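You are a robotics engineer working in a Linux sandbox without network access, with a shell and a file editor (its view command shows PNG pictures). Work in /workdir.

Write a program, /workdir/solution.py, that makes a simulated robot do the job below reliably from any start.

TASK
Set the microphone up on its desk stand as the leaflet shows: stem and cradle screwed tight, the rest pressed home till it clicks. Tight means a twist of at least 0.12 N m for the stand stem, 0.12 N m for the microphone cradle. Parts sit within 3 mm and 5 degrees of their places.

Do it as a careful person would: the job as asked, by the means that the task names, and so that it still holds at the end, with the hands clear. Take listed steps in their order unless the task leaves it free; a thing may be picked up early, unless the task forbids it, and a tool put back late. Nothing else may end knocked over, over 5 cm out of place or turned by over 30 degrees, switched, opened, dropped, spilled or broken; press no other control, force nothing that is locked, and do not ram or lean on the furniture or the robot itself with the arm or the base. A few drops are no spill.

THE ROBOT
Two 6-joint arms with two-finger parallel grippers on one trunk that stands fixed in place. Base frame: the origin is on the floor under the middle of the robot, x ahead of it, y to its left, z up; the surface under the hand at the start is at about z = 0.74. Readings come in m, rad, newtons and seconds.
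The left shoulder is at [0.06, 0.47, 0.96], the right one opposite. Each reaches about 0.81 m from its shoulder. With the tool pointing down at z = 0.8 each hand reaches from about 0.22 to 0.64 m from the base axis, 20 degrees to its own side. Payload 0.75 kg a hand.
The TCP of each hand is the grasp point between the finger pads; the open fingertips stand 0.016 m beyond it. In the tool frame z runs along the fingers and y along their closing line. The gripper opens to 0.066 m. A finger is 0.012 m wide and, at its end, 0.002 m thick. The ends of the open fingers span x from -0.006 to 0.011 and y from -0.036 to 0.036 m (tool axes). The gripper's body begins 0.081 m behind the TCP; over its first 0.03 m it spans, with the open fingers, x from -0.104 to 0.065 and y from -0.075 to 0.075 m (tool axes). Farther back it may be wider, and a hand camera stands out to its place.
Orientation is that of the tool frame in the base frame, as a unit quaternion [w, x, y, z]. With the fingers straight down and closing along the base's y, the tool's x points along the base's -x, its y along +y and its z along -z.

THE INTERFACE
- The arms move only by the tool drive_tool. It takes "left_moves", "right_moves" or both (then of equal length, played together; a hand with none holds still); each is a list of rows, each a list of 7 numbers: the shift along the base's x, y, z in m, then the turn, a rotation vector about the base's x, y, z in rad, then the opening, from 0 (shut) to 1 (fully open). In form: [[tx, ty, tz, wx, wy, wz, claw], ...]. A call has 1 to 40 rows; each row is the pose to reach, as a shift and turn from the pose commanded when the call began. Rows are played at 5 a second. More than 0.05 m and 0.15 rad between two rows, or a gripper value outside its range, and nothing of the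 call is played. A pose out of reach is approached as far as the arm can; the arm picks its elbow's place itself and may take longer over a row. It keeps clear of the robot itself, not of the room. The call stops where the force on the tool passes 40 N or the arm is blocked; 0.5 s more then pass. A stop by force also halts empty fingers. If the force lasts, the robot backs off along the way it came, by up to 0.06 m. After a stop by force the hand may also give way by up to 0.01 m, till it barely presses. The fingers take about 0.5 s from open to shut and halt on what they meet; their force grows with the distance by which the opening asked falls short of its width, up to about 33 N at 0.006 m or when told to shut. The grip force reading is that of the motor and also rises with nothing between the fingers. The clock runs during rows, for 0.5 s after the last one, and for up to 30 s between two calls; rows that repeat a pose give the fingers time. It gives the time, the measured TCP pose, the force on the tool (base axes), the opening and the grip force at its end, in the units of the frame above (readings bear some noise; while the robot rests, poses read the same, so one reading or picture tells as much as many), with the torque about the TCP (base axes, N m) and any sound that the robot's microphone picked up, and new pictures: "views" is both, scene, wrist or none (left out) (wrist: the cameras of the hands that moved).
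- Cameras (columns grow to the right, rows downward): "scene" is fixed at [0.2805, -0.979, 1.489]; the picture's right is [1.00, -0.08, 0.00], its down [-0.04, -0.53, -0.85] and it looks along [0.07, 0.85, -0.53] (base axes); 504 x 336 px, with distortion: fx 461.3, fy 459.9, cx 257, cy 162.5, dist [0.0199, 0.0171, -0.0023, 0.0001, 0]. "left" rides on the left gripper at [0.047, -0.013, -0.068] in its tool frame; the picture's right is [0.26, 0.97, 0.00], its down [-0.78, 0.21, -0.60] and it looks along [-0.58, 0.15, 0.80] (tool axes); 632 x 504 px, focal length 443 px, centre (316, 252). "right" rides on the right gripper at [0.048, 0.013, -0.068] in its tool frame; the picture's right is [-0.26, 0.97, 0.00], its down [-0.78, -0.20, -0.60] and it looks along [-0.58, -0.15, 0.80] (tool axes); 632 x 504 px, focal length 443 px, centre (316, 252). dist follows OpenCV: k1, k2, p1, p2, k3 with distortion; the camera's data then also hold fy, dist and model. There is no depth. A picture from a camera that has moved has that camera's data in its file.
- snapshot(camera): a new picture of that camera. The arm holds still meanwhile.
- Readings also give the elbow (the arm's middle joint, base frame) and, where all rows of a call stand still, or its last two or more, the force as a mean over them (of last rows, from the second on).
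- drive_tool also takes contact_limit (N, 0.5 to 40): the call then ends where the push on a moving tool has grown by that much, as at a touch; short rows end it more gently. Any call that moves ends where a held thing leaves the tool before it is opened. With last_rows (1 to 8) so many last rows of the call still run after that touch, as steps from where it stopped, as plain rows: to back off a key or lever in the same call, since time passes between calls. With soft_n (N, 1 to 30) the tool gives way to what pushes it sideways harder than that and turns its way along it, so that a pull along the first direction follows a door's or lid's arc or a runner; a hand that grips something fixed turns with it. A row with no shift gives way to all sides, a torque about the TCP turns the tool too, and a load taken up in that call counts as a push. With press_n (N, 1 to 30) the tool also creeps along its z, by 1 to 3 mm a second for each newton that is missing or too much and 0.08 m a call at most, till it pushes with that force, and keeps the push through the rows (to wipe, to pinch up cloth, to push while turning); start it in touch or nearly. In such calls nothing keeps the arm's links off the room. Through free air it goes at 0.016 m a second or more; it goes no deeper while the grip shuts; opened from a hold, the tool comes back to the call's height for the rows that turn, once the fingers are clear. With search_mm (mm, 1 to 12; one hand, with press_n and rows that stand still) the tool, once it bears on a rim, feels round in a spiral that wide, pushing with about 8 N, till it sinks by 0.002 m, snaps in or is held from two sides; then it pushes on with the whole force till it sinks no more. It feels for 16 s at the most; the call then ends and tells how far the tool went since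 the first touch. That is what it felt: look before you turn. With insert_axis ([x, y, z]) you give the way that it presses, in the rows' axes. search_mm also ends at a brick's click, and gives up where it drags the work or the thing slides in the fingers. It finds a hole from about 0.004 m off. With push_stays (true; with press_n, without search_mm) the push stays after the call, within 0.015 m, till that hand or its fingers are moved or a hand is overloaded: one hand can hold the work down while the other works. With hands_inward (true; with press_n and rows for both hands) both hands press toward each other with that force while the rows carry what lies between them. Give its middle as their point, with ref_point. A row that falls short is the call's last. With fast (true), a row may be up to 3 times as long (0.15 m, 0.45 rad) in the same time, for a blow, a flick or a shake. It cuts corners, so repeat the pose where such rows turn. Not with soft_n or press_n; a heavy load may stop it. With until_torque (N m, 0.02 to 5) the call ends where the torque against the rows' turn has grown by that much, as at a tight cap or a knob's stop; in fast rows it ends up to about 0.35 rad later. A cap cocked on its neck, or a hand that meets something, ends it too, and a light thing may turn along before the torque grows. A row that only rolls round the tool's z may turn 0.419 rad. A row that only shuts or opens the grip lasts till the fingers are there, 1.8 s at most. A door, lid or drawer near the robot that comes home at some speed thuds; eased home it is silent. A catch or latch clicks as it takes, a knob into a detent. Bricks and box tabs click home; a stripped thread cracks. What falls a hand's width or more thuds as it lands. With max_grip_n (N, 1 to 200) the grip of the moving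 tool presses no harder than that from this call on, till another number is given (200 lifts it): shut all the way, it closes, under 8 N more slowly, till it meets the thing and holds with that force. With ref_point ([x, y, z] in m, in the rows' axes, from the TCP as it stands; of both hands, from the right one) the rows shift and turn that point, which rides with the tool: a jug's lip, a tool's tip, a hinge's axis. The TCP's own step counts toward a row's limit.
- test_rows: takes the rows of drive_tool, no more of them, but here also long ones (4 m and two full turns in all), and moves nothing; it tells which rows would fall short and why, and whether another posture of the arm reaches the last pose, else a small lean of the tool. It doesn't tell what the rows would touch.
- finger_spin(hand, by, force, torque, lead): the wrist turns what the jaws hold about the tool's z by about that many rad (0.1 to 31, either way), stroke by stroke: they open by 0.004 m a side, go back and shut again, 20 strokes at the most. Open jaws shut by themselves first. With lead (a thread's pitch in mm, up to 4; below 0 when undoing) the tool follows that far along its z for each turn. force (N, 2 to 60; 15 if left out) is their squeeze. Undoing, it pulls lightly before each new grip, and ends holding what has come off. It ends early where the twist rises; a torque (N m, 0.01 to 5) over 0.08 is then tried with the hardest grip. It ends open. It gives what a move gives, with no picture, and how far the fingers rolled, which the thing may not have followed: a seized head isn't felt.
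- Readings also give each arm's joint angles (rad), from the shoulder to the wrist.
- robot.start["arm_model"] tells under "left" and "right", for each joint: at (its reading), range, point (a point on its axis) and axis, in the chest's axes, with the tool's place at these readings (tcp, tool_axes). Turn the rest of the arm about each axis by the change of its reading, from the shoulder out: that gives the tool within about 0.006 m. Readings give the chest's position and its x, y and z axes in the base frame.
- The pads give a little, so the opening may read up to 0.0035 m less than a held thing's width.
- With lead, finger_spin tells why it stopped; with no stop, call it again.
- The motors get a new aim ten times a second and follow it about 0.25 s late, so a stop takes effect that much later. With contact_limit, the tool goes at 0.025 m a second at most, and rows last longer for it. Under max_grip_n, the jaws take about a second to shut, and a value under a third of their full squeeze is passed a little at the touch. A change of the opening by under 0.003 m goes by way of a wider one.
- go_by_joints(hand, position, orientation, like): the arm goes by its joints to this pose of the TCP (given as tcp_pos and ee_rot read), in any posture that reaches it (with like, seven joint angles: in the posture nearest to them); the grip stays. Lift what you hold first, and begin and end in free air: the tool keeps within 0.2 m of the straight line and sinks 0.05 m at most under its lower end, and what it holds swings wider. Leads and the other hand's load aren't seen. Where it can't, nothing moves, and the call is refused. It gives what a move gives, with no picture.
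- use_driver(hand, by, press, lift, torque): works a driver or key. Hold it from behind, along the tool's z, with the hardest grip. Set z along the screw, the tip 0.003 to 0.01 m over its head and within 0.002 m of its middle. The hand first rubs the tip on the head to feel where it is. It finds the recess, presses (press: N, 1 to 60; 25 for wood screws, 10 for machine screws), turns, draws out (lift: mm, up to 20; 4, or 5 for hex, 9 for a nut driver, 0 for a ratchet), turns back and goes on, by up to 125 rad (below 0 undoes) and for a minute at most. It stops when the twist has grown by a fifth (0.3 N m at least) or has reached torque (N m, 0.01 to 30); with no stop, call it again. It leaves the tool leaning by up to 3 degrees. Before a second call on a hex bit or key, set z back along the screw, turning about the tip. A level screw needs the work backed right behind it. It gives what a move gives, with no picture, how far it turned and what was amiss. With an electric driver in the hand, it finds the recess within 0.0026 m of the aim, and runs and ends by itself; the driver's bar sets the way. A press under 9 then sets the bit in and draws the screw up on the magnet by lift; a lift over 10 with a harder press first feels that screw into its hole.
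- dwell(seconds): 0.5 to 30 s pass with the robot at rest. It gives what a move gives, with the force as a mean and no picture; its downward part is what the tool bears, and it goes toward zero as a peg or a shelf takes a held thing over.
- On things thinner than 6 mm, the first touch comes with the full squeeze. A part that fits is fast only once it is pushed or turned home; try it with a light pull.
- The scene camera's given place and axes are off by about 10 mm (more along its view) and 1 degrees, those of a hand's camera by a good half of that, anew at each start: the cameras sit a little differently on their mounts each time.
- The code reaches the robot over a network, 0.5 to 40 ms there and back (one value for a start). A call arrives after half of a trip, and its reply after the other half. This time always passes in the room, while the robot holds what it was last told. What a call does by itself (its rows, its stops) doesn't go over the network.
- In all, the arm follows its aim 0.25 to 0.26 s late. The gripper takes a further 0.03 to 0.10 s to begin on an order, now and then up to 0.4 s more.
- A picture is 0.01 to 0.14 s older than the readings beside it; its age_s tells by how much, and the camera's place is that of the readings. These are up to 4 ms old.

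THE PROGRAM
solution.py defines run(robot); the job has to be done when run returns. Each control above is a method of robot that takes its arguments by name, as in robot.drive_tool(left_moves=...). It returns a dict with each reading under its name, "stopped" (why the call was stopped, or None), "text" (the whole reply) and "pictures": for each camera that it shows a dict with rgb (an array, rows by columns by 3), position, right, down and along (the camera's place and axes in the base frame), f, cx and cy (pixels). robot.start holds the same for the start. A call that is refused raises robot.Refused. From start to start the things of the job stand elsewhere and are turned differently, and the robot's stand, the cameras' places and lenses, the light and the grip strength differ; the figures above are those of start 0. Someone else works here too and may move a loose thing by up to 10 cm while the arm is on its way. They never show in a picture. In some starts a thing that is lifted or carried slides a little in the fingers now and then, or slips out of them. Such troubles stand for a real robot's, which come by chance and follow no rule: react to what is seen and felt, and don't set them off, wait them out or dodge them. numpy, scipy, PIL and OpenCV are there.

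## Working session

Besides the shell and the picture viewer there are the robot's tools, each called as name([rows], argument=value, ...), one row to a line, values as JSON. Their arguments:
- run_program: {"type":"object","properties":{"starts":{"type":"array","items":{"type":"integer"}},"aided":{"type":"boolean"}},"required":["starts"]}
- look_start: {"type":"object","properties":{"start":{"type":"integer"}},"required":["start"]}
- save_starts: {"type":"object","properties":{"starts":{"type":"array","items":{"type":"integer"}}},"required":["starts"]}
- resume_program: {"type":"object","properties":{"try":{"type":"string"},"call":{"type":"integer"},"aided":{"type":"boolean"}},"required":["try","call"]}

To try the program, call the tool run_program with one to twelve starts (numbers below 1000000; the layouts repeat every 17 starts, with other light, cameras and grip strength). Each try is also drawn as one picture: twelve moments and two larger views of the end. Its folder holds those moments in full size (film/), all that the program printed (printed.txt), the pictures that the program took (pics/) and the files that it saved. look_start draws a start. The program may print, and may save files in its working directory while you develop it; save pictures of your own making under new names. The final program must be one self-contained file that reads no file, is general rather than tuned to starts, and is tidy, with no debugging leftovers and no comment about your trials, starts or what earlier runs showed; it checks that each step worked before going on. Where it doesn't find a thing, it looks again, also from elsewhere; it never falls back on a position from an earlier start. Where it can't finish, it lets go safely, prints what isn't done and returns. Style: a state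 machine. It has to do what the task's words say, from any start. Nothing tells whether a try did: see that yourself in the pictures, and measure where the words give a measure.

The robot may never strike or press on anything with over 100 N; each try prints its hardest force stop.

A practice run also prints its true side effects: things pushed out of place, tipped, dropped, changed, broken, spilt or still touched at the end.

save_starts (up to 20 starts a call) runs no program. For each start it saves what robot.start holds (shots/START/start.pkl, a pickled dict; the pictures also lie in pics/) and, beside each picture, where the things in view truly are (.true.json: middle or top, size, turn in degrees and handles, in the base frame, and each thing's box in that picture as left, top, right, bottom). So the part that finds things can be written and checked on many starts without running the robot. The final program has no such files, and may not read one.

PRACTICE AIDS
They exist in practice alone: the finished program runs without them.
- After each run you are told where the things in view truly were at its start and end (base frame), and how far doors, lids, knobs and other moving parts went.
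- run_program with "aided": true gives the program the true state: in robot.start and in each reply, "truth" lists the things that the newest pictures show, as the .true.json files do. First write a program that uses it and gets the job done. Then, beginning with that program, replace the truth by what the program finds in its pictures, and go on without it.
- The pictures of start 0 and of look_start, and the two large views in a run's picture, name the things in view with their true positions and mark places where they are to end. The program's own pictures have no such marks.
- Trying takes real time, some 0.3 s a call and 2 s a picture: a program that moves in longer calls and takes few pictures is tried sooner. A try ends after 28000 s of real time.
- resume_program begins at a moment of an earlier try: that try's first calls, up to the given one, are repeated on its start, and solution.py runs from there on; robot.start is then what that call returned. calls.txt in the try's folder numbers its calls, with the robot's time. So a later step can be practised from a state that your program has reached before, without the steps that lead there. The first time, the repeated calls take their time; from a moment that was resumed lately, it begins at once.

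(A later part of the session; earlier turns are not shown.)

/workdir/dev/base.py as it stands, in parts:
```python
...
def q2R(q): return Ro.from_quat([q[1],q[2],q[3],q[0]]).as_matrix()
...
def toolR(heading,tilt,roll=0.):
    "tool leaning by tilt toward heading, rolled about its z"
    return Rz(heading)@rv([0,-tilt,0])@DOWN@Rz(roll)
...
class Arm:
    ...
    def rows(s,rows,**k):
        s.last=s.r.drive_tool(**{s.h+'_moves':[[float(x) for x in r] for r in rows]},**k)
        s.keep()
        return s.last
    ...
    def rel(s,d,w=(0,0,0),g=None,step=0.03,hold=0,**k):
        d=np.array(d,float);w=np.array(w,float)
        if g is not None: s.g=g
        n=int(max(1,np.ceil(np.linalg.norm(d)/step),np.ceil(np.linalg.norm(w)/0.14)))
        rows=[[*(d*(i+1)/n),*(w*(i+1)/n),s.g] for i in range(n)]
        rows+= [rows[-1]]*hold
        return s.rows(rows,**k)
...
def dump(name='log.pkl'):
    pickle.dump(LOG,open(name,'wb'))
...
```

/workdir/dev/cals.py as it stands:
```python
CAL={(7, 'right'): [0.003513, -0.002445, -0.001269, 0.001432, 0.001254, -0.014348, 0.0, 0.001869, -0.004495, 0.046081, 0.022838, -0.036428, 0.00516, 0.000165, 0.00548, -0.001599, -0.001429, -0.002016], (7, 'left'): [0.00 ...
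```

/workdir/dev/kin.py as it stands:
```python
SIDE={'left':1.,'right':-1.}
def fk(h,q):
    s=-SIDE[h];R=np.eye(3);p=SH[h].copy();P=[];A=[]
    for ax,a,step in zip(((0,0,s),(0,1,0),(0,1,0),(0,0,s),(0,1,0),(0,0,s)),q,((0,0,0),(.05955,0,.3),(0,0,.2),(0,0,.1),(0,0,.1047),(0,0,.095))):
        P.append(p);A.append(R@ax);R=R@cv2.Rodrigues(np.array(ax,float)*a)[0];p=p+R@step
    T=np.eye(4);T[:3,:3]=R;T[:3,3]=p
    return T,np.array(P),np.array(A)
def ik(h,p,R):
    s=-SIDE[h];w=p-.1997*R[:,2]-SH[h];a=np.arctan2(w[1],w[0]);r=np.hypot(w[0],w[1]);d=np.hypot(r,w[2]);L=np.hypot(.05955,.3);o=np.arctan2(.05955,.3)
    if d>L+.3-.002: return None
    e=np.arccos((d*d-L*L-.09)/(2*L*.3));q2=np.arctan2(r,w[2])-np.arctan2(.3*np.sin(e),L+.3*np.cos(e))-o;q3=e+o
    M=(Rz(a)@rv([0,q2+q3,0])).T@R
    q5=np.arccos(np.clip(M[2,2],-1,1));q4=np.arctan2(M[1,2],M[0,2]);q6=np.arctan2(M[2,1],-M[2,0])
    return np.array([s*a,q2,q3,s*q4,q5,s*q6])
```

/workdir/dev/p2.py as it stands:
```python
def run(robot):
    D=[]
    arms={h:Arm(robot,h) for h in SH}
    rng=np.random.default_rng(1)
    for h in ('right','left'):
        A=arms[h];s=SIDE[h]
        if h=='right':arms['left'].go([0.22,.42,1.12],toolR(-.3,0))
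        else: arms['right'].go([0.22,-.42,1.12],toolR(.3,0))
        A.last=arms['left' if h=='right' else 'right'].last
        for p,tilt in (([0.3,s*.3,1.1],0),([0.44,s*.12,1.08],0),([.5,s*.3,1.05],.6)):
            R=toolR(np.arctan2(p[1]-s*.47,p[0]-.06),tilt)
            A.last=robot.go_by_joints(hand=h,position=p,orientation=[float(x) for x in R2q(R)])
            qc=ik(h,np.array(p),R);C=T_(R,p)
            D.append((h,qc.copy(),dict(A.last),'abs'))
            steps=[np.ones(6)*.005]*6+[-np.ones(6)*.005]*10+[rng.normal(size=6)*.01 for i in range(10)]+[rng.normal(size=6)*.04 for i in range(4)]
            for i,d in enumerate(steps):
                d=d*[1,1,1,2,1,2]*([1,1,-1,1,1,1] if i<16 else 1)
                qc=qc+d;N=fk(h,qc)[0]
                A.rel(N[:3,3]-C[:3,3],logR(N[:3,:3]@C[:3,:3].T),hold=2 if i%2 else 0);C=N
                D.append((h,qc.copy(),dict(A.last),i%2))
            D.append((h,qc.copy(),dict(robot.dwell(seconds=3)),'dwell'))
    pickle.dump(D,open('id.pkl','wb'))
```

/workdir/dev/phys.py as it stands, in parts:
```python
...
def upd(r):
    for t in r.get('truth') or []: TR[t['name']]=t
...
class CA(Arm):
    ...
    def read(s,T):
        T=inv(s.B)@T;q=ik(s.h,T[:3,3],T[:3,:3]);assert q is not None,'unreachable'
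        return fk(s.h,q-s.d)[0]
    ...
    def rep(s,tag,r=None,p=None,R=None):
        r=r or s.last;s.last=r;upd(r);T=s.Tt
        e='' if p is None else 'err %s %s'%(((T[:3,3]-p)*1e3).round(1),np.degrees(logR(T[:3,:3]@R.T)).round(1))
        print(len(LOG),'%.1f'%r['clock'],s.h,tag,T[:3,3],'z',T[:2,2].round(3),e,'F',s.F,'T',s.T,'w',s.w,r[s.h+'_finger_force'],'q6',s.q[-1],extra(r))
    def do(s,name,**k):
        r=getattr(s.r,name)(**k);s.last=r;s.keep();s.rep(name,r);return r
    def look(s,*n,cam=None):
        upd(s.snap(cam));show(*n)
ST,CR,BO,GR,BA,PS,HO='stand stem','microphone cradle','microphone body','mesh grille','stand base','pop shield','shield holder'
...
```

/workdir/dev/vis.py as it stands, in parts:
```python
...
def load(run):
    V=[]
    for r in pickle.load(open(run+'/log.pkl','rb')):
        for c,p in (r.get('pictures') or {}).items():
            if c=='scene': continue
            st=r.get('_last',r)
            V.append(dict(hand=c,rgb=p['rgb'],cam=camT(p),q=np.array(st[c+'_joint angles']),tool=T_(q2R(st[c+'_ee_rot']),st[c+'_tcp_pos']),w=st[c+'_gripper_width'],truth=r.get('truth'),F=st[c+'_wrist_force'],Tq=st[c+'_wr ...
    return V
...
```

run_program(starts=[11,7,13], aided=true)

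```text
start 11: the program crashed; ended at 39 s after 34 calls; force stops 0; side effects: none; picture: runs/008_start11/film.png
truly, at the start (base frame, m): stand stem middle [0.336, -0.196, 0.78], turned 71.0 degrees; microphone cradle middle [0.588, -0.213, 0.763], turned -63.0 degrees; microphone body middle [0.444, -0.204, 0.799], turned -64.0 degrees; mesh grille middle [0.575, 0.025, 0.766], turned -119.0 degrees; pop shield middle [0.447, 0.076, 0.869], turned -7.0 degrees; shield holder middle [0.447, 0.076, 0.752], turned -7.0 degrees; new valve middle [0.45, 0.22, 0.791], turned -90.0 degrees; stand base middle [0.44, -0.078, 0.758], turned -90.0 degrees; valve holder middle [0.45, 0.22, 0.751], turned -90.0 degrees; milky valve middle [0.456, 0.369, 0.828], turned -90.0 degrees; preamp gain knob middle [0.413, 0.331, 0.764], turned to -140.0 degrees (shut -140.0, open 140.0); valve guard middle [0.456, 0.395, 0.859], turned -90.0 degrees; cassette album middle [0.435, -0.435, 0.774], turned -22.0 degrees; valve middle [0.456, 0.421, 0.828], turned -90.0 degrees
truly, at the end (base frame, m): stand stem middle [0.336, -0.196, 0.78], turned 71.0 degrees; microphone cradle middle [0.588, -0.213, 0.763], turned -63.0 degrees; microphone body middle [0.444, -0.204, 0.799], turned -64.0 degrees; mesh grille middle [0.575, 0.025, 0.766], turned -119.0 degrees; pop shield middle [0.447, 0.076, 0.869], turned -7.0 degrees; stand base middle [0.44, -0.078, 0.758], turned -90.0 degrees; thumb nut middle [0.456, 0.463, 0.892], turned -90.0 degrees; valve guard middle [0.456, 0.395, 0.859], turned -90.0 degrees; shield holder middle [0.447, 0.076, 0.752], turned -7.0 degrees; milky valve middle [0.456, 0.369, 0.828], turned -90.0 degrees; leaflet middle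 [0.768, -0.063, 0.873], turned -89.0 degrees; preamp gain knob middle [0.413, 0.331, 0.764], turned to -140.0 degrees (shut -140.0, open 140.0); new valve middle [0.45, 0.22, 0.791], turned -90.0 degrees; valve preamp middle [0.48, 0.395, 0.817], turned -90.0 degrees
truly, parts that move: preamp gain knob turns from -140 (shut) to 140 (open) degrees: -140 at the start, -140 to -140 on the way, -140 at the end; brown mailer left inner wall turns from 90 (shut) to 0 (open) degrees: 0 at the start, 0 to 0 on the way, 0 at the end; brown mailer left wall top turns from 90 (shut) to 0 (open) degrees: 0 at the start, 0 to 0 on the way, 0 at the end; brown mailer left outer wall turns from 90 (shut) to 0 (open) degrees: -0 at the start, -0 to -0 on the way, -0 at the end; brown mailer left back ear turns from 90 (shut) to 0 (open) degrees: 0 at the start, 0 to 0 on the way, 0 at the end
left go [0.22 0.42 1.12] err [ 0.0036 -0.001   0.0106] [-1.1503  0.0579  0.2802] q [ 0.279 -0.588  0.     1.862  0.019  1.862 -0.01 ]
Traceback (most recent call last):
  File "solution.py", line 130, in run
    D.append((h,qc.copy(),dict(A.last),'abs'))
                ^^^^^^^
AttributeError: 'NoneType' object has no attribute 'copy'

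start 7: the program crashed; ended at 37 s after 34 calls; force stops 0; side effects: none; picture: runs/008_start7/film.png
truly, at the start (base frame, m): stand stem middle [0.496, -0.196, 0.78], turned 165.0 degrees; microphone cradle middle [0.523, 0.114, 0.763], turned 15.0 degrees; microphone body middle [0.335, 0.076, 0.799], turned -157.0 degrees; mesh grille middle [0.315, -0.097, 0.766], turned -105.0 degrees; pop shield middle [0.414, 0.107, 0.869], turned -31.0 degrees; new valve middle [0.45, 0.27, 0.791], turned -90.0 degrees; shield holder middle [0.414, 0.107, 0.752], turned -31.0 degrees; stand base middle [0.44, -0.028, 0.758], turned -90.0 degrees; valve holder middle [0.45, 0.27, 0.751], turned -90.0 degrees; valve guard middle [0.456, 0.445, 0.859], turned -90.0 degrees; milky valve middle [0.456, 0.419, 0.828], turned -90.0 degrees; preamp gain knob middle [0.413, 0.381, 0.764], turned to -140.0 degrees (shut -140.0, open 140.0); cassette album middle [0.435, -0.385, 0.774], turned -22.0 degrees; valve middle [0.456, 0.471, 0.828], turned -90.0 degrees; brown mailer left inner wall middle [0.265, -0.423, 0.741], turned to 0.0 degrees (shut 90.0, open 0.0); valve preamp middle [0.48, 0.445, 0.817], turned -90.0 degrees
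truly, at the end (base frame, m): stand stem middle [0.496, -0.196, 0.78], turned 165.0 degrees; microphone cradle middle [0.523, 0.114, 0.763], turned 15.0 degrees; microphone body middle [0.335, 0.076, 0.799], turned -157.0 degrees; mesh grille middle [0.315, -0.097, 0.766], turned -105.0 degrees; pop shield middle [0.414, 0.107, 0.869], turned -31.0 degrees; stand base middle [0.44, -0.028, 0.758], turned -90.0 degrees; thumb nut middle [0.456, 0.513, 0.892], turned -90.0 degrees; valve guard middle [0.456, 0.445, 0.859], turned -90.0 degrees; milky valve middle [0.456, 0.419, 0.828], turned -90.0 degrees; valve middle [0.456, 0.471, 0.828], turned -90.0 degrees; leaflet middle [0.722, -0.001, 0.873], turned -87.0 degrees; shield holder middle [0.414, 0.107, 0.752], turned -31.0 degrees; preamp gain knob middle [0.413, 0.381, 0.764], turned to -140.0 degrees (shut -140.0, open 140.0); new valve middle [0.45, 0.27, 0.791], turned -90.0 degrees; valve preamp middle [0.48, 0.445, 0.817], turned -90.0 degrees
truly, parts that move: preamp gain knob turns from -140 (shut) to 140 (open) degrees: -140 at the start, -140 to -140 on the way, -140 at the end; brown mailer left inner wall turns from 90 (shut) to 0 (open) degrees: 0 at the start, 0 to 0 on the way, 0 at the end
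left go [0.22 0.42 1.12] err [ 0.003  -0.0009  0.0038] [-0.7138 -0.1238 -0.0597] q [ 0.29  -0.595  0.     1.888  0.012  1.843 -0.009]
Traceback (most recent call last):
  File "solution.py", line 130, in run
    D.append((h,qc.copy(),dict(A.last),'abs'))
                ^^^^^^^
AttributeError: 'NoneType' object has no attribute 'copy'

start 13: the program crashed; ended at 37 s after 34 calls; force stops 0; side effects: none; picture: runs/008_start13/film.png
truly, at the start (base frame, m): stand stem middle [0.441, -0.124, 0.78], turned -164.0 degrees; microphone cradle middle [0.367, -0.112, 0.763], turned 107.0 degrees; microphone body middle [0.596, -0.134, 0.799], turned -121.0 degrees; mesh grille middle [0.341, 0.177, 0.766], turned 114.0 degrees; pop shield middle [0.501, 0.163, 0.869], turned -22.0 degrees; cassette album middle [0.435, -0.335, 0.774], turned -22.0 degrees; stand base middle [0.44, 0.022, 0.758], turned -90.0 degrees; brown mailer left inner wall middle [0.265, -0.373, 0.741], turned to 0.0 degrees (shut 90.0, open 0.0); brown mailer left wall top middle [0.265, -0.413, 0.741], turned to 0.0 degrees (shut 90.0, open 0.0); new valve middle [0.45, 0.32, 0.791], turned -90.0 degrees; shield holder middle [0.501, 0.163, 0.752], turned -22.0 degrees; brown mailer left outer wall middle [0.265, -0.454, 0.741], turned to -0.0 degrees (shut 90.0, open 0.0); brown mailer left back ear middle [0.358, -0.47, 0.741], turned to 0.0 degrees (shut 90.0, open 0.0); valve holder middle [0.45, 0.32, 0.751], turned -90.0 degrees
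truly, at the end (base frame, m): stand stem middle [0.441, -0.124, 0.78], turned -164.0 degrees; microphone cradle middle [0.367, -0.112, 0.763], turned 107.0 degrees; microphone body middle [0.596, -0.134, 0.799], turned -121.0 degrees; mesh grille middle [0.341, 0.177, 0.766], turned 114.0 degrees; pop shield middle [0.501, 0.163, 0.869], turned -22.0 degrees; stand base middle [0.44, 0.022, 0.758], turned -90.0 degrees; cassette album middle [0.435, -0.335, 0.774], turned -22.0 degrees; valve guard middle [0.456, 0.495, 0.859], turned -90.0 degrees; preamp gain knob middle [0.413, 0.431, 0.764], turned to -140.0 degrees (shut -140.0, open 140.0); new valve middle [0.45, 0.32, 0.791], turned -90.0 degrees; shield holder middle [0.501, 0.163, 0.752], turned -22.0 degrees; brown mailer left inner wall middle [0.265, -0.373, 0.741], turned to 0.0 degrees (shut 90.0, open 0.0); leaflet middle [0.771, 0.039, 0.873], turned -94.0 degrees; valve preamp middle [0.48, 0.495, 0.817], turned -90.0 degrees
truly, parts that move: brown mailer left inner wall turns from 90 (shut) to 0 (open) degrees: 0 at the start, 0 to 0 on the way, 0 at the end; brown mailer left wall top turns from 90 (shut) to 0 (open) degrees: 0 at the start, 0 to 0 on the way, 0 at the end; brown mailer left outer wall turns from 90 (shut) to 0 (open) degrees: -0 at the start, -0 to -0 on the way, -0 at the end; brown mailer left back ear turns from 90 (shut) to 0 (open) degrees: 0 at the start, 0 to 0 on the way, 0 at the end; preamp gain knob turns from -140 (shut) to 140 (open) degrees: -140 at the start, -140 to -140 on the way, -140 at the end; brown mailer left front ear turns from 90 (shut) to 0 (open) degrees: -0 at the start, -0 to -0 on the way, -0 at the end; brown mailer left lid wing turns from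 90 (shut) to 0 (open) degrees: 0 at the start, 0 to 0 on the way, 0 at the end; brown mailer back wall turns from 90 (shut) to 0 (open) degrees: -0 at the start, -0 to -0 on the way, -0 at the end
left go [0.22 0.42 1.12] err [ 0.0007 -0.0001  0.0062] [-0.8105  0.0066  0.3936] q [ 0.284 -0.599  0.     1.885  0.016  1.854 -0.005]
Traceback (most recent call last):
  File "solution.py", line 130, in run
    D.append((h,qc.copy(),dict(A.last),'abs'))
                ^^^^^^^
AttributeError: 'NoneType' object has no attribute 'copy'
```

```bash
cd /workdir; sed -i 's/(\[0.44,s\*.12,1.08\],0)/([0.42,s*.16,1.04],0.1)/' dev/p2.py; cat dev/base.py dev/kin.py dev/cals.py dev/phys.py dev/p2.py > solution.py; python3 - <<'E'
exec(open('solution.py').read())
for p,tilt in (([0.3,.3,1.1],0),([0.42,.16,1.04],0.1),([.5,.3,1.05],.6)):
    print(ik('left',np.array(p),toolR(np.arctan2(p[1]-.47,p[0]-.06),tilt)))
E
```

```text
[ 0.6163 -0.2089  1.6666 -0.      1.6839 -0.    ]
[ 0.7109  0.3375  1.1821 -0.      1.522   0.    ]
[ 0.3687  0.0091  1.711   0.      0.8215 -0.    ]
```

run_program(starts=[11,13], aided=true)

```text
start 11: the program ran to its end; ended at 209 s after 194 calls; force stops 0; side effects: none; picture: runs/009_start11/film.png
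truly, at the start (base frame, m): stand stem middle [0.336, -0.196, 0.78], turned 71.0 degrees; microphone cradle middle [0.588, -0.213, 0.763], turned -63.0 degrees; microphone body middle [0.444, -0.204, 0.799], turned -64.0 degrees; mesh grille middle [0.575, 0.025, 0.766], turned -119.0 degrees; pop shield middle [0.447, 0.076, 0.869], turned -7.0 degrees; shield holder middle [0.447, 0.076, 0.752], turned -7.0 degrees; new valve middle [0.45, 0.22, 0.791], turned -90.0 degrees; stand base middle [0.44, -0.078, 0.758], turned -90.0 degrees; valve holder middle [0.45, 0.22, 0.751], turned -90.0 degrees; milky valve middle [0.456, 0.369, 0.828], turned -90.0 degrees; preamp gain knob middle [0.413, 0.331, 0.764], turned to -140.0 degrees (shut -140.0, open 140.0); valve guard middle [0.456, 0.395, 0.859], turned -90.0 degrees; cassette album middle [0.435, -0.435, 0.774], turned -22.0 degrees; valve middle [0.456, 0.421, 0.828], turned -90.0 degrees
truly, at the end (base frame, m): stand stem middle [0.336, -0.196, 0.78], turned 71.0 degrees; microphone cradle middle [0.588, -0.213, 0.763], turned -63.0 degrees; microphone body middle [0.444, -0.204, 0.799], turned -64.0 degrees; mesh grille middle [0.575, 0.025, 0.766], turned -119.0 degrees; pop shield middle [0.447, 0.076, 0.869], turned -7.0 degrees; valve guard middle [0.456, 0.395, 0.859], turned -90.0 degrees; new valve middle [0.45, 0.22, 0.791], turned -90.0 degrees; milky valve middle [0.456, 0.369, 0.828], turned -90.0 degrees; thumb nut middle [0.456, 0.463, 0.892], turned -90.0 degrees; valve holder middle [0.45, 0.22, 0.751], turned -90.0 degrees; preamp gain knob middle [0.413, 0.331, 0.764], turned to -140.0 degrees (shut -140.0, open 140.0); valve preamp middle [0.48, 0.395, 0.817], turned -90.0 degrees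; shield holder middle [0.447, 0.076, 0.752], turned -7.0 degrees; brown mailer left inner wall middle [0.265, -0.473, 0.741], turned to 0.0 degrees (shut 90.0, open 0.0); brown mailer left wall top middle [0.265, -0.513, 0.741], turned to 0.0 degrees (shut 90.0, open 0.0); stand base middle [0.44, -0.078, 0.758], turned -90.0 degrees
truly, parts that move: preamp gain knob turns from -140 (shut) to 140 (open) degrees: -140 at the start, -140 to -140 on the way, -140 at the end; brown mailer left inner wall turns from 90 (shut) to 0 (open) degrees: 0 at the start, 0 to 0 on the way, 0 at the end; brown mailer left wall top turns from 90 (shut) to 0 (open) degrees: 0 at the start, 0 to 0 on the way, 0 at the end; brown mailer left outer wall turns from 90 (shut) to 0 (open) degrees: -0 at the start, -0 to -0 on the way, -0 at the end; brown mailer left back ear turns from 90 (shut) to 0 (open) degrees: 0 at the start, 0 to 0 on the way, 0 at the end; brown mailer left lid wing turns from 90 (shut) to 0 (open) degrees: 0 at the start, 0 to 0 on the way, 0 at the end
left go [0.22 0.42 1.12] err [ 0.0036 -0.001   0.0106] [-1.1503  0.0579  0.2802] q [ 0.279 -0.588  0.     1.862  0.019  1.862 -0.01 ]
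right go [ 0.22 -0.42  1.12] err [0.0048 0.0014 0.0074] [-0.1344 -1.4112 -0.2802] q [ 0.314 -0.597  0.     1.878 -0.012  1.838  0.016]

start 13: the program ran to its end; ended at 202 s after 194 calls; force stops 0; side effects: none; picture: runs/009_start13/film.png
truly, at the start (base frame, m): stand stem middle [0.441, -0.124, 0.78], turned -164.0 degrees; microphone cradle middle [0.367, -0.112, 0.763], turned 107.0 degrees; microphone body middle [0.596, -0.134, 0.799], turned -121.0 degrees; mesh grille middle [0.341, 0.177, 0.766], turned 114.0 degrees; pop shield middle [0.501, 0.163, 0.869], turned -22.0 degrees; cassette album middle [0.435, -0.335, 0.774], turned -22.0 degrees; stand base middle [0.44, 0.022, 0.758], turned -90.0 degrees; brown mailer left inner wall middle [0.265, -0.373, 0.741], turned to 0.0 degrees (shut 90.0, open 0.0); brown mailer left wall top middle [0.265, -0.413, 0.741], turned to 0.0 degrees (shut 90.0, open 0.0); new valve middle [0.45, 0.32, 0.791], turned -90.0 degrees; shield holder middle [0.501, 0.163, 0.752], turned -22.0 degrees; brown mailer left outer wall middle [0.265, -0.454, 0.741], turned to -0.0 degrees (shut 90.0, open 0.0); brown mailer left back ear middle [0.358, -0.47, 0.741], turned to 0.0 degrees (shut 90.0, open 0.0); valve holder middle [0.45, 0.32, 0.751], turned -90.0 degrees
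truly, at the end (base frame, m): stand stem middle [0.441, -0.124, 0.78], turned -164.0 degrees; microphone cradle middle [0.367, -0.112, 0.763], turned 107.0 degrees; microphone body middle [0.596, -0.134, 0.799], turned -121.0 degrees; mesh grille middle [0.341, 0.177, 0.766], turned 114.0 degrees; pop shield middle [0.501, 0.163, 0.869], turned -22.0 degrees; new valve middle [0.45, 0.32, 0.791], turned -90.0 degrees; valve holder middle [0.45, 0.32, 0.751], turned -90.0 degrees; shield holder middle [0.501, 0.163, 0.752], turned -22.0 degrees; valve guard middle [0.456, 0.495, 0.859], turned -90.0 degrees; preamp gain knob middle [0.413, 0.431, 0.764], turned to -140.0 degrees (shut -140.0, open 140.0); stand base middle [0.44, 0.022, 0.758], turned -90.0 degrees; valve preamp middle [0.48, 0.495, 0.817], turned -90.0 degrees; brown mailer left wall top middle [0.265, -0.413, 0.741], turned to 0.0 degrees (shut 90.0, open 0.0); brown mailer left outer wall middle [0.265, -0.454, 0.741], turned to -0.0 degrees (shut 90.0, open 0.0); brown mailer left front ear middle [0.172, -0.47, 0.741], turned to -0.0 degrees (shut 90.0, open 0.0); brown mailer left inner wall middle [0.265, -0.373, 0.741], turned to 0.0 degrees (shut 90.0, open 0.0)
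truly, parts that move: brown mailer left inner wall turns from 90 (shut) to 0 (open) degrees: 0 at the start, 0 to 0 on the way, 0 at the end; brown mailer left wall top turns from 90 (shut) to 0 (open) degrees: 0 at the start, 0 to 0 on the way, 0 at the end; brown mailer left outer wall turns from 90 (shut) to 0 (open) degrees: -0 at the start, -0 to -0 on the way, -0 at the end; brown mailer left back ear turns from 90 (shut) to 0 (open) degrees: 0 at the start, 0 to 0 on the way, 0 at the end; preamp gain knob turns from -140 (shut) to 140 (open) degrees: -140 at the start, -140 to -140 on the way, -140 at the end; brown mailer left front ear turns from 90 (shut) to 0 (open) degrees: -0 at the start, -0 to -0 on the way, -0 at the end; brown mailer left lid wing turns from 90 (shut) to 0 (open) degrees: 0 at the start, 0 to 0 on the way, 0 at the end; brown mailer back wall turns from 90 (shut) to 0 (open) degrees: -0 at the start, -0 to -0 on the way, -0 at the end
left go [0.22 0.42 1.12] err [ 0.0007 -0.0001  0.0062] [-0.8105  0.0066  0.3936] q [ 0.284 -0.599  0.     1.885  0.016  1.854 -0.005]
right go [ 0.22 -0.42  1.12] err [ 0.0058 -0.0028  0.0072] [-0.3162 -0.9749 -0.1669] q [ 0.288 -0.592  0.     1.876 -0.01   1.843 -0.012]
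```

```bash
cd /workdir; cat > dev/u1.py <<'E'
exec(open('/workdir/dev/base.py').read()+open('/workdir/dev/kin.py').read())
def recs(run):
    D=pickle.load(open(run+'/id.pkl','rb'));out=[]
    for h,qc,r,tag in D:
        q=ik(h,np.array(r[h+'_tcp_pos']),q2R(r[h+'_ee_rot']));qr=np.delete(r[h+'_joint angles'],2)
        T,P,A=fk(h,q);F=np.array(r[h+'_wrist_force']);M=np.array(r[h+'_wrist_torque'])
        tau=-(np.cross(A,T[:3,3]-P)@F+A@M)
        out.append((h,qc,q,qr,tau,tag))
    return out
if __name__=='__main__':
    R=recs('runs/009_start11')
    for h,qc,q,qr,tau,tag in R[32:64]: print(tag,'\t',((qc-R[32][1])*1e3).round(0),((qc-qr)*1e3).round(0),tau.round(2),((q-qr)*1e3).round(0))
E
python3 dev/u1.py
```

```text
abs 	 [0. 0. 0. 0. 0. 0.] [  2.  -2. -19.  -0.  -3.   5.] [-0.23 -1.03 -2.72 -0.06 -1.89  0.02] [ 0.  0.  1. -0. -2.  0.]
0 	 [ 5.  5. -5. 10.  5. 10.] [ -1.  -6. -15.   8.   2.  -2.] [ 0.32 -0.46 -1.86  0.23 -1.29  0.03] [ 2. -1.  2. -2. -3.  4.]
1 	 [ 10.  10. -10.  20.  10.  20.] [ -0.  -6. -15.   4.  -0.   1.] [-0.11 -0.99 -2.97  0.08 -1.89  0.03] [-1.  1. -1.  0.  0.  1.]
0 	 [ 15.  15. -15.  30.  15.  30.] [  2.  -7. -15.   4.  -1.   6.] [-0.03 -0.71 -2.85  0.1  -1.92  0.02] [-0. -1.  0.  0. -2.  1.]
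1 	 [ 20.  20. -20.  40.  20.  40.] [  3.  -5. -14.   5.  -1.   0.] [ 0.41 -1.54 -3.23  0.32 -1.79 -0.01] [ 0.  0. -0.  1. -1.  1.]
0 	 [ 25.  25. -25.  50.  25.  50.] [  3.  -7. -11.   5.  -1.   3.] [ 0.   -0.64 -2.62  0.15 -1.79  0.02] [ 1.  0. -1.  1.  0.  1.]
1 	 [ 30.  30. -30.  60.  30.  60.] [ -1.  -6. -12.   4.  -0.   1.] [ 0.06 -0.76 -2.79  0.17 -1.87 -0.02] [-1. -1.  1. -1. -2.  1.]
0 	 [ 25.  25. -25.  50.  25.  50.] [ -4. -11.  -7.  -6.  -5.  -6.] [-0.06 -0.9  -2.81 -0.01 -1.76  0.01] [-1. -1.  2. -0. -3. -0.]
1 	 [ 20.  20. -20.  40.  20.  40.] [  1. -16.  -4.  -4.   1.   3.] [-0.11  0.22  0.43 -0.12  0.26 -0.01] [-0. -1.  2.  0. -1.  0.]
0 	 [ 15.  15. -15.  30.  15.  30.] [ -4. -21.  -2.  -5.  -4.  -5.] [ 0.15  0.87  2.12 -0.01  1.22  0.01] [-1. -1.  0. -1. -1.  0.]
1 	 [ 10.  10. -10.  20.  10.  20.] [ -3. -26.  -8.  -1.   1.  -1.] [-0.05 -0.4   1.42 -0.08  1.46  0.01] [-1. -1. -0.  1. -1. -0.]
0 	 [ 5.  5. -5. 10.  5. 10.] [ -3. -29.  -8.  -2.   2.  -4.] [ 0.01  0.03  3.1  -0.07  2.49 -0.01] [-1.  0. -1.  1. -1. -1.]
1 	 [ 0.  0.  0. -0.  0. -0.] [ -3. -32.  -5.  -2.   2.   2.] [-0.36  0.47  3.47 -0.25  2.57 -0.02] [-1. -1.  2. -1. -2.  1.]
0 	 [ -5.  -5.   5. -10.  -5. -10.] [ -4. -30.  -7.  -1.   6.  -5.] [-0.17  0.2   3.23 -0.18  2.5   0.  ] [-0. -1.  2.  1. -2. -1.]
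1 	 [-10. -10.  10. -20. -10. -20.] [ -4. -33.  -2.  -1.  -1.  -6.] [-0.27  0.57  2.84 -0.11  1.96 -0.01] [ 1.  0.  1. -1. -1.  2.]
0 	 [-15. -15.  15. -30. -15. -30.] [ -6. -37.   3.  -2.  -4.  -2.] [-0.28  0.12  2.86 -0.2   2.23 -0.03] [-1. -1.  1.  1. -1. -2.]
1 	 [-20. -20.  20. -40. -20. -40.] [ -4. -35.   1.  -3.  -4.  -3.] [-0.23  0.68  3.3  -0.11  2.29 -0.02] [-1. -0. -1.  0.  1.  3.]
0 	 [-11. -13.  14. -40. -16. -31.] [  4. -27.  -7.  -2.   3.   2.] [-0.1   0.38  2.09 -0.07  1.41  0.01] [ 1. -0.  1. -0. -2.  2.]
1 	 [ -2. -11.  13. -45.  -5. -76.] [ -0. -24.  -9.  -0.   4.  -4.] [-0.1  -0.01  0.65 -0.11  0.69 -0.06] [-1.  0. -2.  2.  1.  1.]
0 	 [ -4. -10.  -2. -39. -11. -58.] [ -2. -24. -17.  -1.  -1.   7.] [-0.23 -1.21 -0.31 -0.04  0.25  0.  ] [-1. -1.  2. -1. -2. -0.]
1 	 [ -5.  -4.  11. -31. -20. -89.] [ -3. -17.  -4.   0.  -2.  -2.] [-0.3   0.61  1.34 -0.01  0.68 -0.01] [-1. -1.  2.  0. -0.  0.]
0 	 [ 12.  -5.   4. -28. -22. -72.] [  0. -18. -13.   3.  -1.   1.] [ 0.19 -0.08  0.13  0.12  0.01 -0.01] [-1. -2.  2.  2. -2.  1.]
1 	 [ 13.  -5.  -3. -19. -33. -58.] [  1. -18. -11.   2.  -2.   3.] [ 0.05 -0.57  0.13  0.1   0.27  0.01] [-0. -1.  1.  2. -2.  2.]
0 	 [ 28. -20. -28.  -6.  -7. -78.] [  1. -31. -19.   1.   4.  -3.] [-0.17 -2.06 -1.06  0.    0.3  -0.05] [-1.  1. -0.  2. -0. -1.]
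1 	 [ 16. -14. -37. -16. -11. -68.] [ -5. -25.  -8.  -0.  -4.   2.] [ 0.3  -1.49 -1.66 -0.01 -0.53 -0.02] [-1.  0.  0.  1. -1. -0.]
0 	 [ 12. -11. -38. -33. -14. -87.] [ -1. -23. -10.  -9.  -3.   0.] [-0.02 -0.85 -0.89 -0.12 -0.46  0.01] [-1. -0.  1.  1. -2. -0.]
1 	 [ 12. -22. -49.  -4. -14. -88.] [ -1. -31. -14.   3.  -0.  -1.] [ 0.1  -0.32  1.33  0.13  1.19  0.  ] [-2.  0. -1.  1.  0.  0.]
0 	 [  32.  -39.  -58.   30.   -3. -181.] [  1. -35.  -7.   2.  -3.  -6.] [-0.37 -1.84 -0.9  -0.05  0.36 -0.01] [-1.  1. -0.  0.  0.  0.]
1 	 [  65.  -63. -101.  -42.  -19.  -50.] [  5. -32.  -6.  -7.  -8.   8.] [ 0.24 -1.18  0.55  0.04  0.99  0.01] [ 1. -1.  2. -0. -2.  1.]
0 	 [  18.  -56. -186.  -42.   17.  -69.] [ -1. -24. -22.  -2.   3.   3.] [-0.21 -2.09 -0.94 -0.12  0.4   0.02] [-1.  1.  1.  1. -0. -0.]
1 	 [  -7.  -47. -158.   11.   96.  -53.] [ -3. -15.  -9.   2.   5.  -1.] [-0.42  0.01  1.04 -0.08  1.07  0.01] [-1. -0.  2.  0. -2.  0.]
dwell 	 [  -7.  -47. -158.   11.   96.  -53.] [ -3. -15. -11.   2.   5.  -1.] [-0.13  0.01  0.83 -0.03  0.86 -0.02] [-1. -0. -1.  1. -0.  2.]
```

```bash
cd /workdir; cat > dev/u2.py <<'E'
from u1 import *
for run in ('/workdir/runs/009_start11','/workdir/runs/009_start13'):
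    R=recs(run)
    for b in range(6):
        S=R[32*b:32*b+32];e=np.array([(r[1]-r[3])*1e3 for r in S])
        a=e[3:7].mean(0);c=e[14:17].mean(0)
        print(S[0][0],S[0][1].round(2),'mid',((a+c)/2).round(0),'half',((a-c)/2).round(1),'sd',e[3:7].std(0).round(1))
R=recs('/workdir/runs/009_start13')
for h,qc,q,qr,tau,tag in R[96:128]: print(tag,'\t',((qc-R[96][1])*1e3).round(0),((qr-R[96][1])*1e3).round(0),((qc-qr)*1e3).round(0))
E
cd dev; python3 u2.py
```

```text
right [ 0.62 -0.21  1.67  0.    1.68 -0.  ] mid [ -0. -12.  -6.  -0.  -1.   0.] half [ 2.3  9.1 -8.4  3.3  4.3  2.7] sd [2.1 2.6 2.6 1.9 1.9 2.3]
right [ 0.71  0.34  1.18 -0.    1.52  0.  ] mid [ -2. -21.  -6.   1.  -2.  -1.] half [ 3.2 14.4 -6.8  3.3  1.1  3.1] sd [1.6 0.8 1.6 0.5 0.4 2.3]
right [ 0.37  0.01  1.71  0.    0.82 -0.  ] mid [ -0. -17.  -6.  -0.  -5.  -1.] half [  2.   10.5 -10.2   3.9   5.4   0.8] sd [2.1 3.9 2.3 3.8 1.8 4.6]
left [ 0.62 -0.21  1.67 -0.    1.68 -0.  ] mid [  1. -11.  -7.  -0.  -3.   1.] half [ 3.8 10.3 -9.2  4.2  5.5  4.5] sd [1.7 1.3 1.5 1.9 1.3 3.5]
left [ 0.71  0.34  1.18 -0.    1.52  0.  ] mid [ -1. -17. -11.  -0.   2.   0.] half [ 1.1 12.2 -6.   3.   2.6  2.7] sd [1.5 0.8 0.8 2.2 0.4 2.7]
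left [ 0.37  0.01  1.71  0.    0.82 -0.  ] mid [ -1. -15.  -8.   1.  -3.   1.] half [ 1.8  8.5 -4.1  2.5  0.6  2.3] sd [1.9 2.7 2.4 3.3 2.3 3.3]
right [ 0.62 -0.21  1.67  0.    1.68 -0.  ] mid [  1. -13.  -7.  -0.  -1.   2.] half [ 2.   9.4 -8.7  4.   4.5  1.6] sd [1.9 1.9 1.9 2.2 2.3 1.5]
right [ 0.71  0.34  1.18 -0.    1.52  0.  ] mid [  0. -19.  -8.   0.  -2.   3.] half [ 3.5 14.  -7.3  2.1  4.2  3.9] sd [1.3 1.6 2.6 1.1 1.5 1.9]
right [ 0.37  0.01  1.71  0.    0.82 -0.  ] mid [ -1. -18.  -6.   3.  -4.  -0.] half [ 3.5  9.9 -6.1  1.6  3.   4.2] sd [1.1 3.9 1.7 3.2 2.5 4.8]
left [ 0.62 -0.21  1.67 -0.    1.68 -0.  ] mid [ -0. -10.  -7.  -0.   0.   1.] half [ 1.3  7.9 -5.2  5.3  2.2  2. ] sd [1.9 1.5 2.2 2.2 0.9 3.3]
left [ 0.71  0.34  1.18 -0.    1.52  0.  ] mid [ -0. -17. -11.  -1.   1.   1.] half [ 2.5 13.4 -7.   3.1  2.7  2.9] sd [1.3 1.9 2.5 1.9 1.8 4.3]
left [ 0.37  0.01  1.71  0.    0.82 -0.  ] mid [  1. -17.  -7.   2.  -4.   1.] half [ 1.9 10.1 -6.7  2.5  2.   1.4] sd [1.5 2.6 3.  2.5 4.6 3.6]
abs 	 [0. 0. 0. 0. 0. 0.] [-3. -0. 19.  3.  2. -3.] [  3.   0. -19.  -3.  -2.   3.]
0 	 [ 5.  5. -5. 10.  5. 10.] [-0.  7. 10.  9.  2.  0.] [  5.  -2. -15.   1.   3.  10.]
1 	 [ 10.  10. -10.  20.  10.  20.] [11. 14.  3. 17.  7. 21.] [ -1.  -4. -13.   3.   3.  -1.]
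0 	 [ 15.  15. -15.  30.  15.  30.] [14. 15.  0. 24. 11. 26.] [  1.   0. -15.   6.   4.   4.]
1 	 [ 20.  20. -20.  40.  20.  40.] [16. 24. -9. 38. 18. 33.] [  4.  -4. -11.   2.   2.   7.]
0 	 [ 25.  25. -25.  50.  25.  50.] [ 26.  27. -12.  42.  23.  52.] [ -1.  -2. -13.   8.   2.  -2.]
1 	 [ 30.  30. -30.  60.  30.  60.] [ 30.  33. -21.  56.  28.  58.] [ 0. -3. -9.  4.  2.  2.]
0 	 [ 25.  25. -25.  50.  25.  50.] [ 28.  33. -21.  56.  28.  54.] [-3. -8. -4. -6. -3. -4.]
1 	 [ 20.  20. -20.  40.  20.  40.] [ 21.  33. -19.  42.  25.  38.] [ -1. -13.  -1.  -2.  -5.   2.]
0 	 [ 15.  15. -15.  30.  15.  30.] [ 14.  33. -14.  38.  18.  30.] [  1. -18.  -1.  -8.  -3.  -0.]
1 	 [ 10.  10. -10.  20.  10.  20.] [12. 29. -9. 24. 12. 23.] [ -2. -19.  -1.  -4.  -2.  -3.]
0 	 [ 5.  5. -5. 10.  5. 10.] [ 7. 26. -5. 14.  9. 16.] [ -2. -21.  -0.  -4.  -4.  -6.]
1 	 [ 0.  0.  0. -0.  0. -0.] [ 2. 21.  2.  3.  4. -2.] [ -2. -21.  -2.  -3.  -4.   2.]
0 	 [ -5.  -5.   5. -10.  -5. -10.] [-2. 15.  5. -5. -2. -7.] [ -3. -20.  -0.  -5.  -3.  -3.]
1 	 [-10. -10.  10. -20. -10. -20.] [ -7.   8.  10. -16.  -7. -16.] [ -3. -18.  -0.  -4.  -3.  -4.]
0 	 [-15. -15.  15. -30. -15. -30.] [-12.   3.  19. -24. -15. -30.] [ -3. -18.  -4.  -6.  -0.  -0.]
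1 	 [-20. -20.  20. -40. -20. -40.] [-21.  -2.  21. -33. -17. -40.] [  1. -18.  -1.  -7.  -3.  -0.]
0 	 [-18. -27.  27. -49. -29. -38.] [-21.  -7.  26. -42. -22. -40.] [  4. -20.   0.  -7.  -7.   2.]
1 	 [-13. -30.  18. -37. -46. -59.] [-16. -11.  26. -38. -40. -56.] [  3. -19.  -8.   1.  -6.  -3.]
0 	 [-13. -43.  18. -38. -37. -77.] [-16. -23.  26. -38. -40. -77.] [  4. -20.  -8.  -0.   3.  -0.]
1 	 [-19. -40.  -6.  24. -44. -92.] [-19. -23.  14.  24. -45. -91.] [  0. -17. -21.  -0.   1.  -1.]
0 	 [ -10.  -40.  -24.   36.  -36. -101.] [-14. -23.  -4.  33. -43. -99.] [  4. -17. -20.   3.   7.  -2.]
1 	 [ -13.  -36.  -33.   45.  -34. -114.] [ -14.  -25.  -14.   44.  -38. -112.] [  1. -11. -19.   1.   4.  -2.]
0 	 [-27. -38. -42.  65. -32. -99.] [ -21.  -25.  -26.   59.  -33. -103.] [ -6. -13. -16.   6.   1.   4.]
1 	 [ -26.  -35.  -50.   79.  -14. -105.] [ -24.  -25.  -35.   73.  -17. -103.] [ -1. -10. -15.   6.   2.  -2.]
0 	 [ -32.  -37.  -54.   65.  -13. -111.] [ -26.  -25.  -39.   65.  -15. -108.] [ -5. -12. -16.  -0.   2.  -3.]
1 	 [-17. -37. -51.  84. -16. -82.] [-17. -25. -39.  79. -15. -86.] [  0. -12. -13.   5.  -1.   4.]
0 	 [-43. -69. -66.  74. -72. -85.] [-40. -51. -47.  75. -68. -87.] [ -2. -18. -19.  -1.  -4.   2.]
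1 	 [-109.  -13.  -69.   23. -108. -116.] [-106.   -7.  -54.   28. -104. -117.] [ -3.  -6. -15.  -5.  -5.   1.]
0 	 [-118.  -55. -106.    8. -129.  -41.] [-112.  -34.  -89.    9. -127.  -42.] [ -6. -21. -17.  -1.  -2.   1.]
1 	 [ -73.  -55.  -87.  -99. -104.  -43.] [ -75.  -37.  -89.  -94. -104.  -45.] [  3. -18.   2.  -5.   0.   2.]
dwell 	 [ -73.  -55.  -87.  -99. -104.  -43.] [ -75.  -37.  -87.  -94. -104.  -45.] [  3. -18.  -0.  -5.   0.   2.]
```

```bash
cd /workdir; cat runs/007_start11/calls.txt | sed -n 15,24p; cat > dev/p3.py <<'E'
def run(robot):
    upd(robot.start);A=CA(robot,'right',CAL[11,'right'],g=0)
    A.rep('start')
    A.rep('search',A.rel([0,0,0],hold=2,press_n=8,search_mm=6));A.look(ST,BA)
    for i in range(3):
        A.do('finger_spin',hand='right',by=6.3,force=15,torque=.15,lead=1.5);A.look(ST,BA)
    dump()
E
cat dev/base.py dev/kin.py dev/cals.py dev/phys.py dev/p3.py > solution.py
```

```text
15 15.5 s drive_tool
16 16.2 s drive_tool
17 17.0 s drive_tool
18 17.0 s snapshot
19 18.6 s drive_tool
20 18.7 s snapshot
21 20.2 s drive_tool
22 20.3 s snapshot
23 39.0 s finger_spin
24 39.0 s snapshot
```

resume_program(try="007_start11", call=19, aided=true)

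```text
start 11: the program ran to its end; ended at 163 s after 8 calls; force stops 0; side effects: mic stem is still touched; picture: runs/010_start11/film.png
truly, at the start (base frame, m): stand stem middle [0.336, -0.196, 0.78], turned 71.0 degrees; microphone cradle middle [0.588, -0.213, 0.763], turned -63.0 degrees; microphone body middle [0.444, -0.204, 0.799], turned -64.0 degrees; mesh grille middle [0.575, 0.025, 0.766], turned -119.0 degrees; pop shield middle [0.447, 0.076, 0.869], turned -7.0 degrees; shield holder middle [0.447, 0.076, 0.752], turned -7.0 degrees; new valve middle [0.45, 0.22, 0.791], turned -90.0 degrees; stand base middle [0.44, -0.078, 0.758], turned -90.0 degrees; valve holder middle [0.45, 0.22, 0.751], turned -90.0 degrees; milky valve middle [0.456, 0.369, 0.828], turned -90.0 degrees; preamp gain knob middle [0.413, 0.331, 0.764], turned to -140.0 degrees (shut -140.0, open 140.0); valve guard middle [0.456, 0.395, 0.859], turned -90.0 degrees; cassette album middle [0.435, -0.435, 0.774], turned -22.0 degrees; valve middle [0.456, 0.421, 0.828], turned -90.0 degrees
truly, at the end (base frame, m): stand stem middle [0.437, -0.073, 0.804], turned 100.0 degrees; microphone cradle middle [0.588, -0.213, 0.763], turned -63.0 degrees; microphone body middle [0.444, -0.204, 0.799], turned -64.0 degrees; mesh grille middle [0.575, 0.025, 0.766], turned -119.0 degrees; pop shield middle [0.447, 0.076, 0.869], turned -8.0 degrees; stand base middle [0.437, -0.081, 0.758], turned -91.0 degrees; shield holder middle [0.447, 0.076, 0.752], turned -7.0 degrees; thumb nut middle [0.456, 0.327, 0.892], turned -90.0 degrees; new valve middle [0.45, 0.22, 0.791], turned -90.0 degrees; valve holder middle [0.45, 0.22, 0.751], turned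 -90.0 degrees; valve guard middle [0.456, 0.395, 0.859], turned -90.0 degrees; leaflet middle [0.768, -0.063, 0.873], turned -89.0 degrees; thumb nut middle [0.456, 0.463, 0.892], turned -90.0 degrees; milky valve middle [0.456, 0.369, 0.828], turned -90.0 degrees; valve middle [0.456, 0.421, 0.828], turned -90.0 degrees; preamp gain knob middle [0.413, 0.331, 0.764], turned to -140.0 degrees (shut -140.0, open 140.0)
truly, parts that move: preamp gain knob turns from -140 (shut) to 140 (open) degrees: -140 at the start, -140 to -140 on the way, -140 at the end; brown mailer left inner wall turns from 90 (shut) to 0 (open) degrees: 0 at the start, 0 to 0 on the way, 0 at the end; brown mailer left wall top turns from 90 (shut) to 0 (open) degrees: 0 at the start, 0 to 0 on the way, 0 at the end; brown mailer left outer wall turns from 90 (shut) to 0 (open) degrees: -0 at the start, -0 to -0 on the way, -0 at the end
0 18.6 right start [ 0.4418 -0.0668  0.8186] z [-0.003 -0.003]  F [-2.1 -0.1 -0.3] T [-0.06 -0.08  0.02] w 0.0168 31.4 q6 0.005 stopped in row 5 (right hand): the force on the tool changed by as much as was asked; the commanded pose now lies on the row's line, as far along as the tool got
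1 31.2 right search [ 0.4408 -0.0697  0.813 ] z [-0.007 -0.004]  F [5.6 6.  4.5] T [-0.01  0.06 -0.02] w 0.0168 32.2 q6 0.012 the right tool went since the first touch: [-0.002, -0.0036, -0.0051] | stopped in row 3 (right hand): it sank and bears again, or is held from two sides; the commanded pose is now the measured one
    T stand stem ([0.44, -0.07, 0.807], 72.0, 0)
    T stand base ([0.44, -0.078, 0.758], -90.0, 0)
3 69.2 right finger_spin [ 0.4402 -0.0702  0.8112] z [-0.007  0.004]  F [-4.1 -2.8  0. ] T [ 0.32 -0.13  0.01] w 0.0171 15.7 q6 2.232 fingers rolled: 5.812 | strokes: 6 | stopped: the arm has no room for the strokes
    T stand stem ([0.44, -0.071, 0.805], 101.0, 0)
    T stand base ([0.44, -0.079, 0.758], -91.0, 0)
5 140.6 right finger_spin [ 0.4385 -0.0757  0.8024] z [-0.006 -0.009]  F [-2.9 -3.   1.3] T [ 0.1  -0.06  0.01] w 0.0168 31.9 q6 2.26 fingers rolled: 5.603 | strokes: 8 | stopped: the arm has no room for the strokes
    T stand stem ([0.437, -0.073, 0.804], 103.0, 0)
    T stand base ([0.437, -0.081, 0.758], -91.0, 0)
7 162.6 right finger_spin [ 0.4373 -0.0741  0.8014] z [-0.014  0.007]  F [2.8 3.9 1.6] T [-0.29 -0.09  0.05] w 0.0171 15.6 q6 3.06 fingers rolled: 0.052 | strokes: 3 | stopped: the arm has no room for the strokes
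    T stand stem ([0.437, -0.073, 0.804], 100.0, 0)
    T stand base ([0.437, -0.081, 0.758], -91.0, 0)
```

View /workdir/runs/010_start11/film.png

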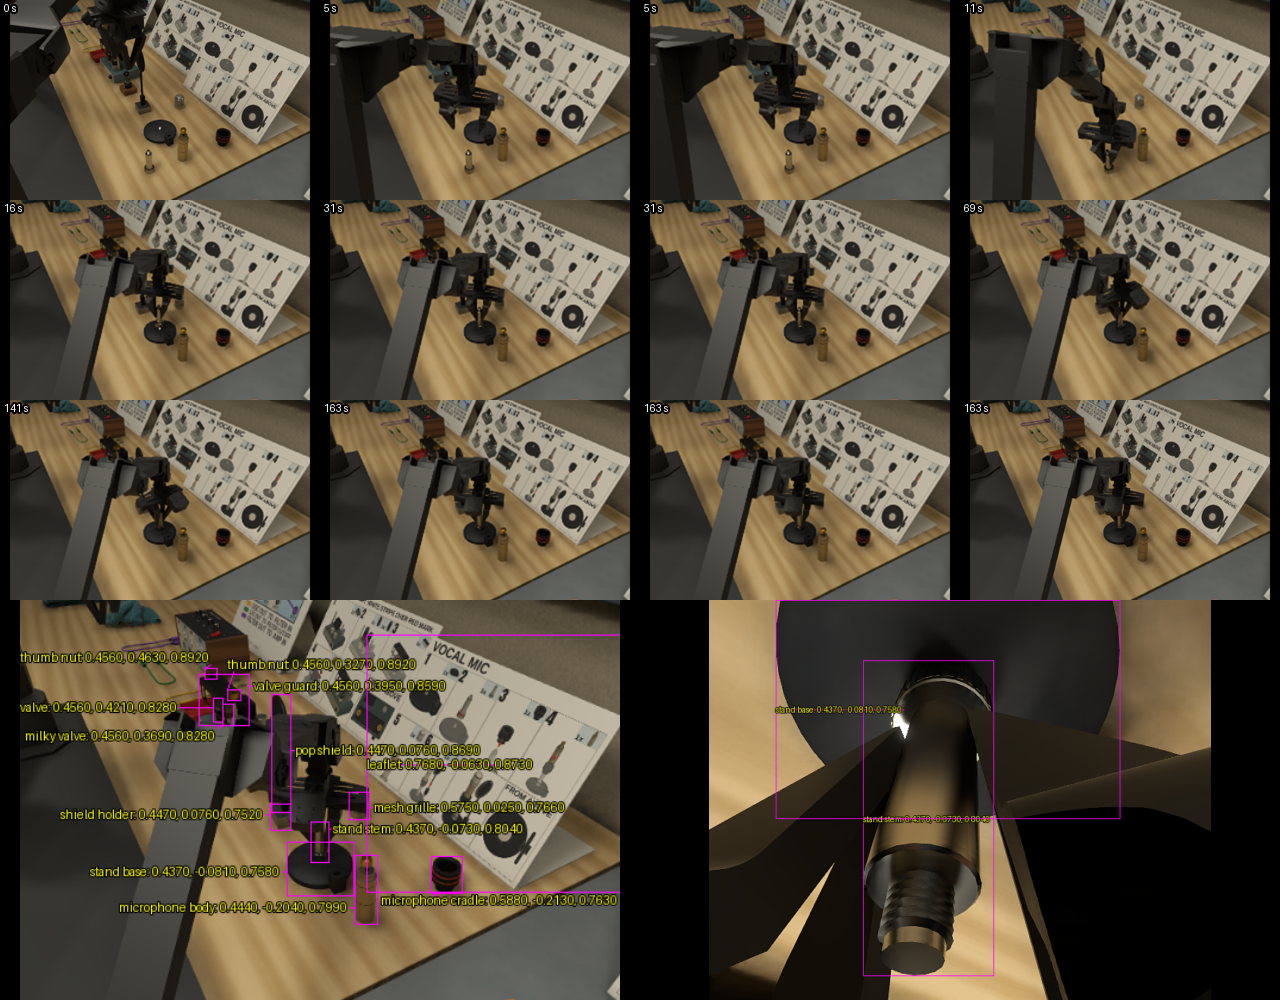

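```bash
cd /workdir; cat runs/010_start11/calls.txt | sed -n 18,24p; cat >> dev/phys.py <<'E'
def roll(A,a,step=.25,adv=0,**k):
    n=int(np.ceil(abs(a)/step));z=A.R[:,2]
    return A.rows([[*(z*adv*(i+1)/n),*(z*a*(i+1)/n),A.g] for i in range(n)],**k)
E
cat > dev/p3.py <<'E'
def run(robot):
    upd(robot.start);A=CA(robot,'right',CAL[11,'right'],g=0)
    A.rep('start')
    for i in range(14):
        r=roll(A,2.0,adv=.0005,until_torque=.2);A.rep('turn',r);A.look(ST,BA)
        if r['stopped']:
            A.do('dwell',seconds=1)
            for j in range(6):
                r=roll(A,.04);A.rep('more',r);A.look(ST,BA)
            break
        A.rel([0,0,0],g=.5)
        roll(A,-2.0);A.rel([0,0,0],g=0)
    dump()
E
cat dev/base.py dev/kin.py dev/cals.py dev/phys.py dev/p3.py > solution.py
```

```text
18 17.0 s snapshot
19 18.6 s drive_tool
20 31.2 s drive_tool
21 31.3 s snapshot
22 69.2 s finger_spin
23 69.2 s snapshot
24 140.6 s finger_spin
```

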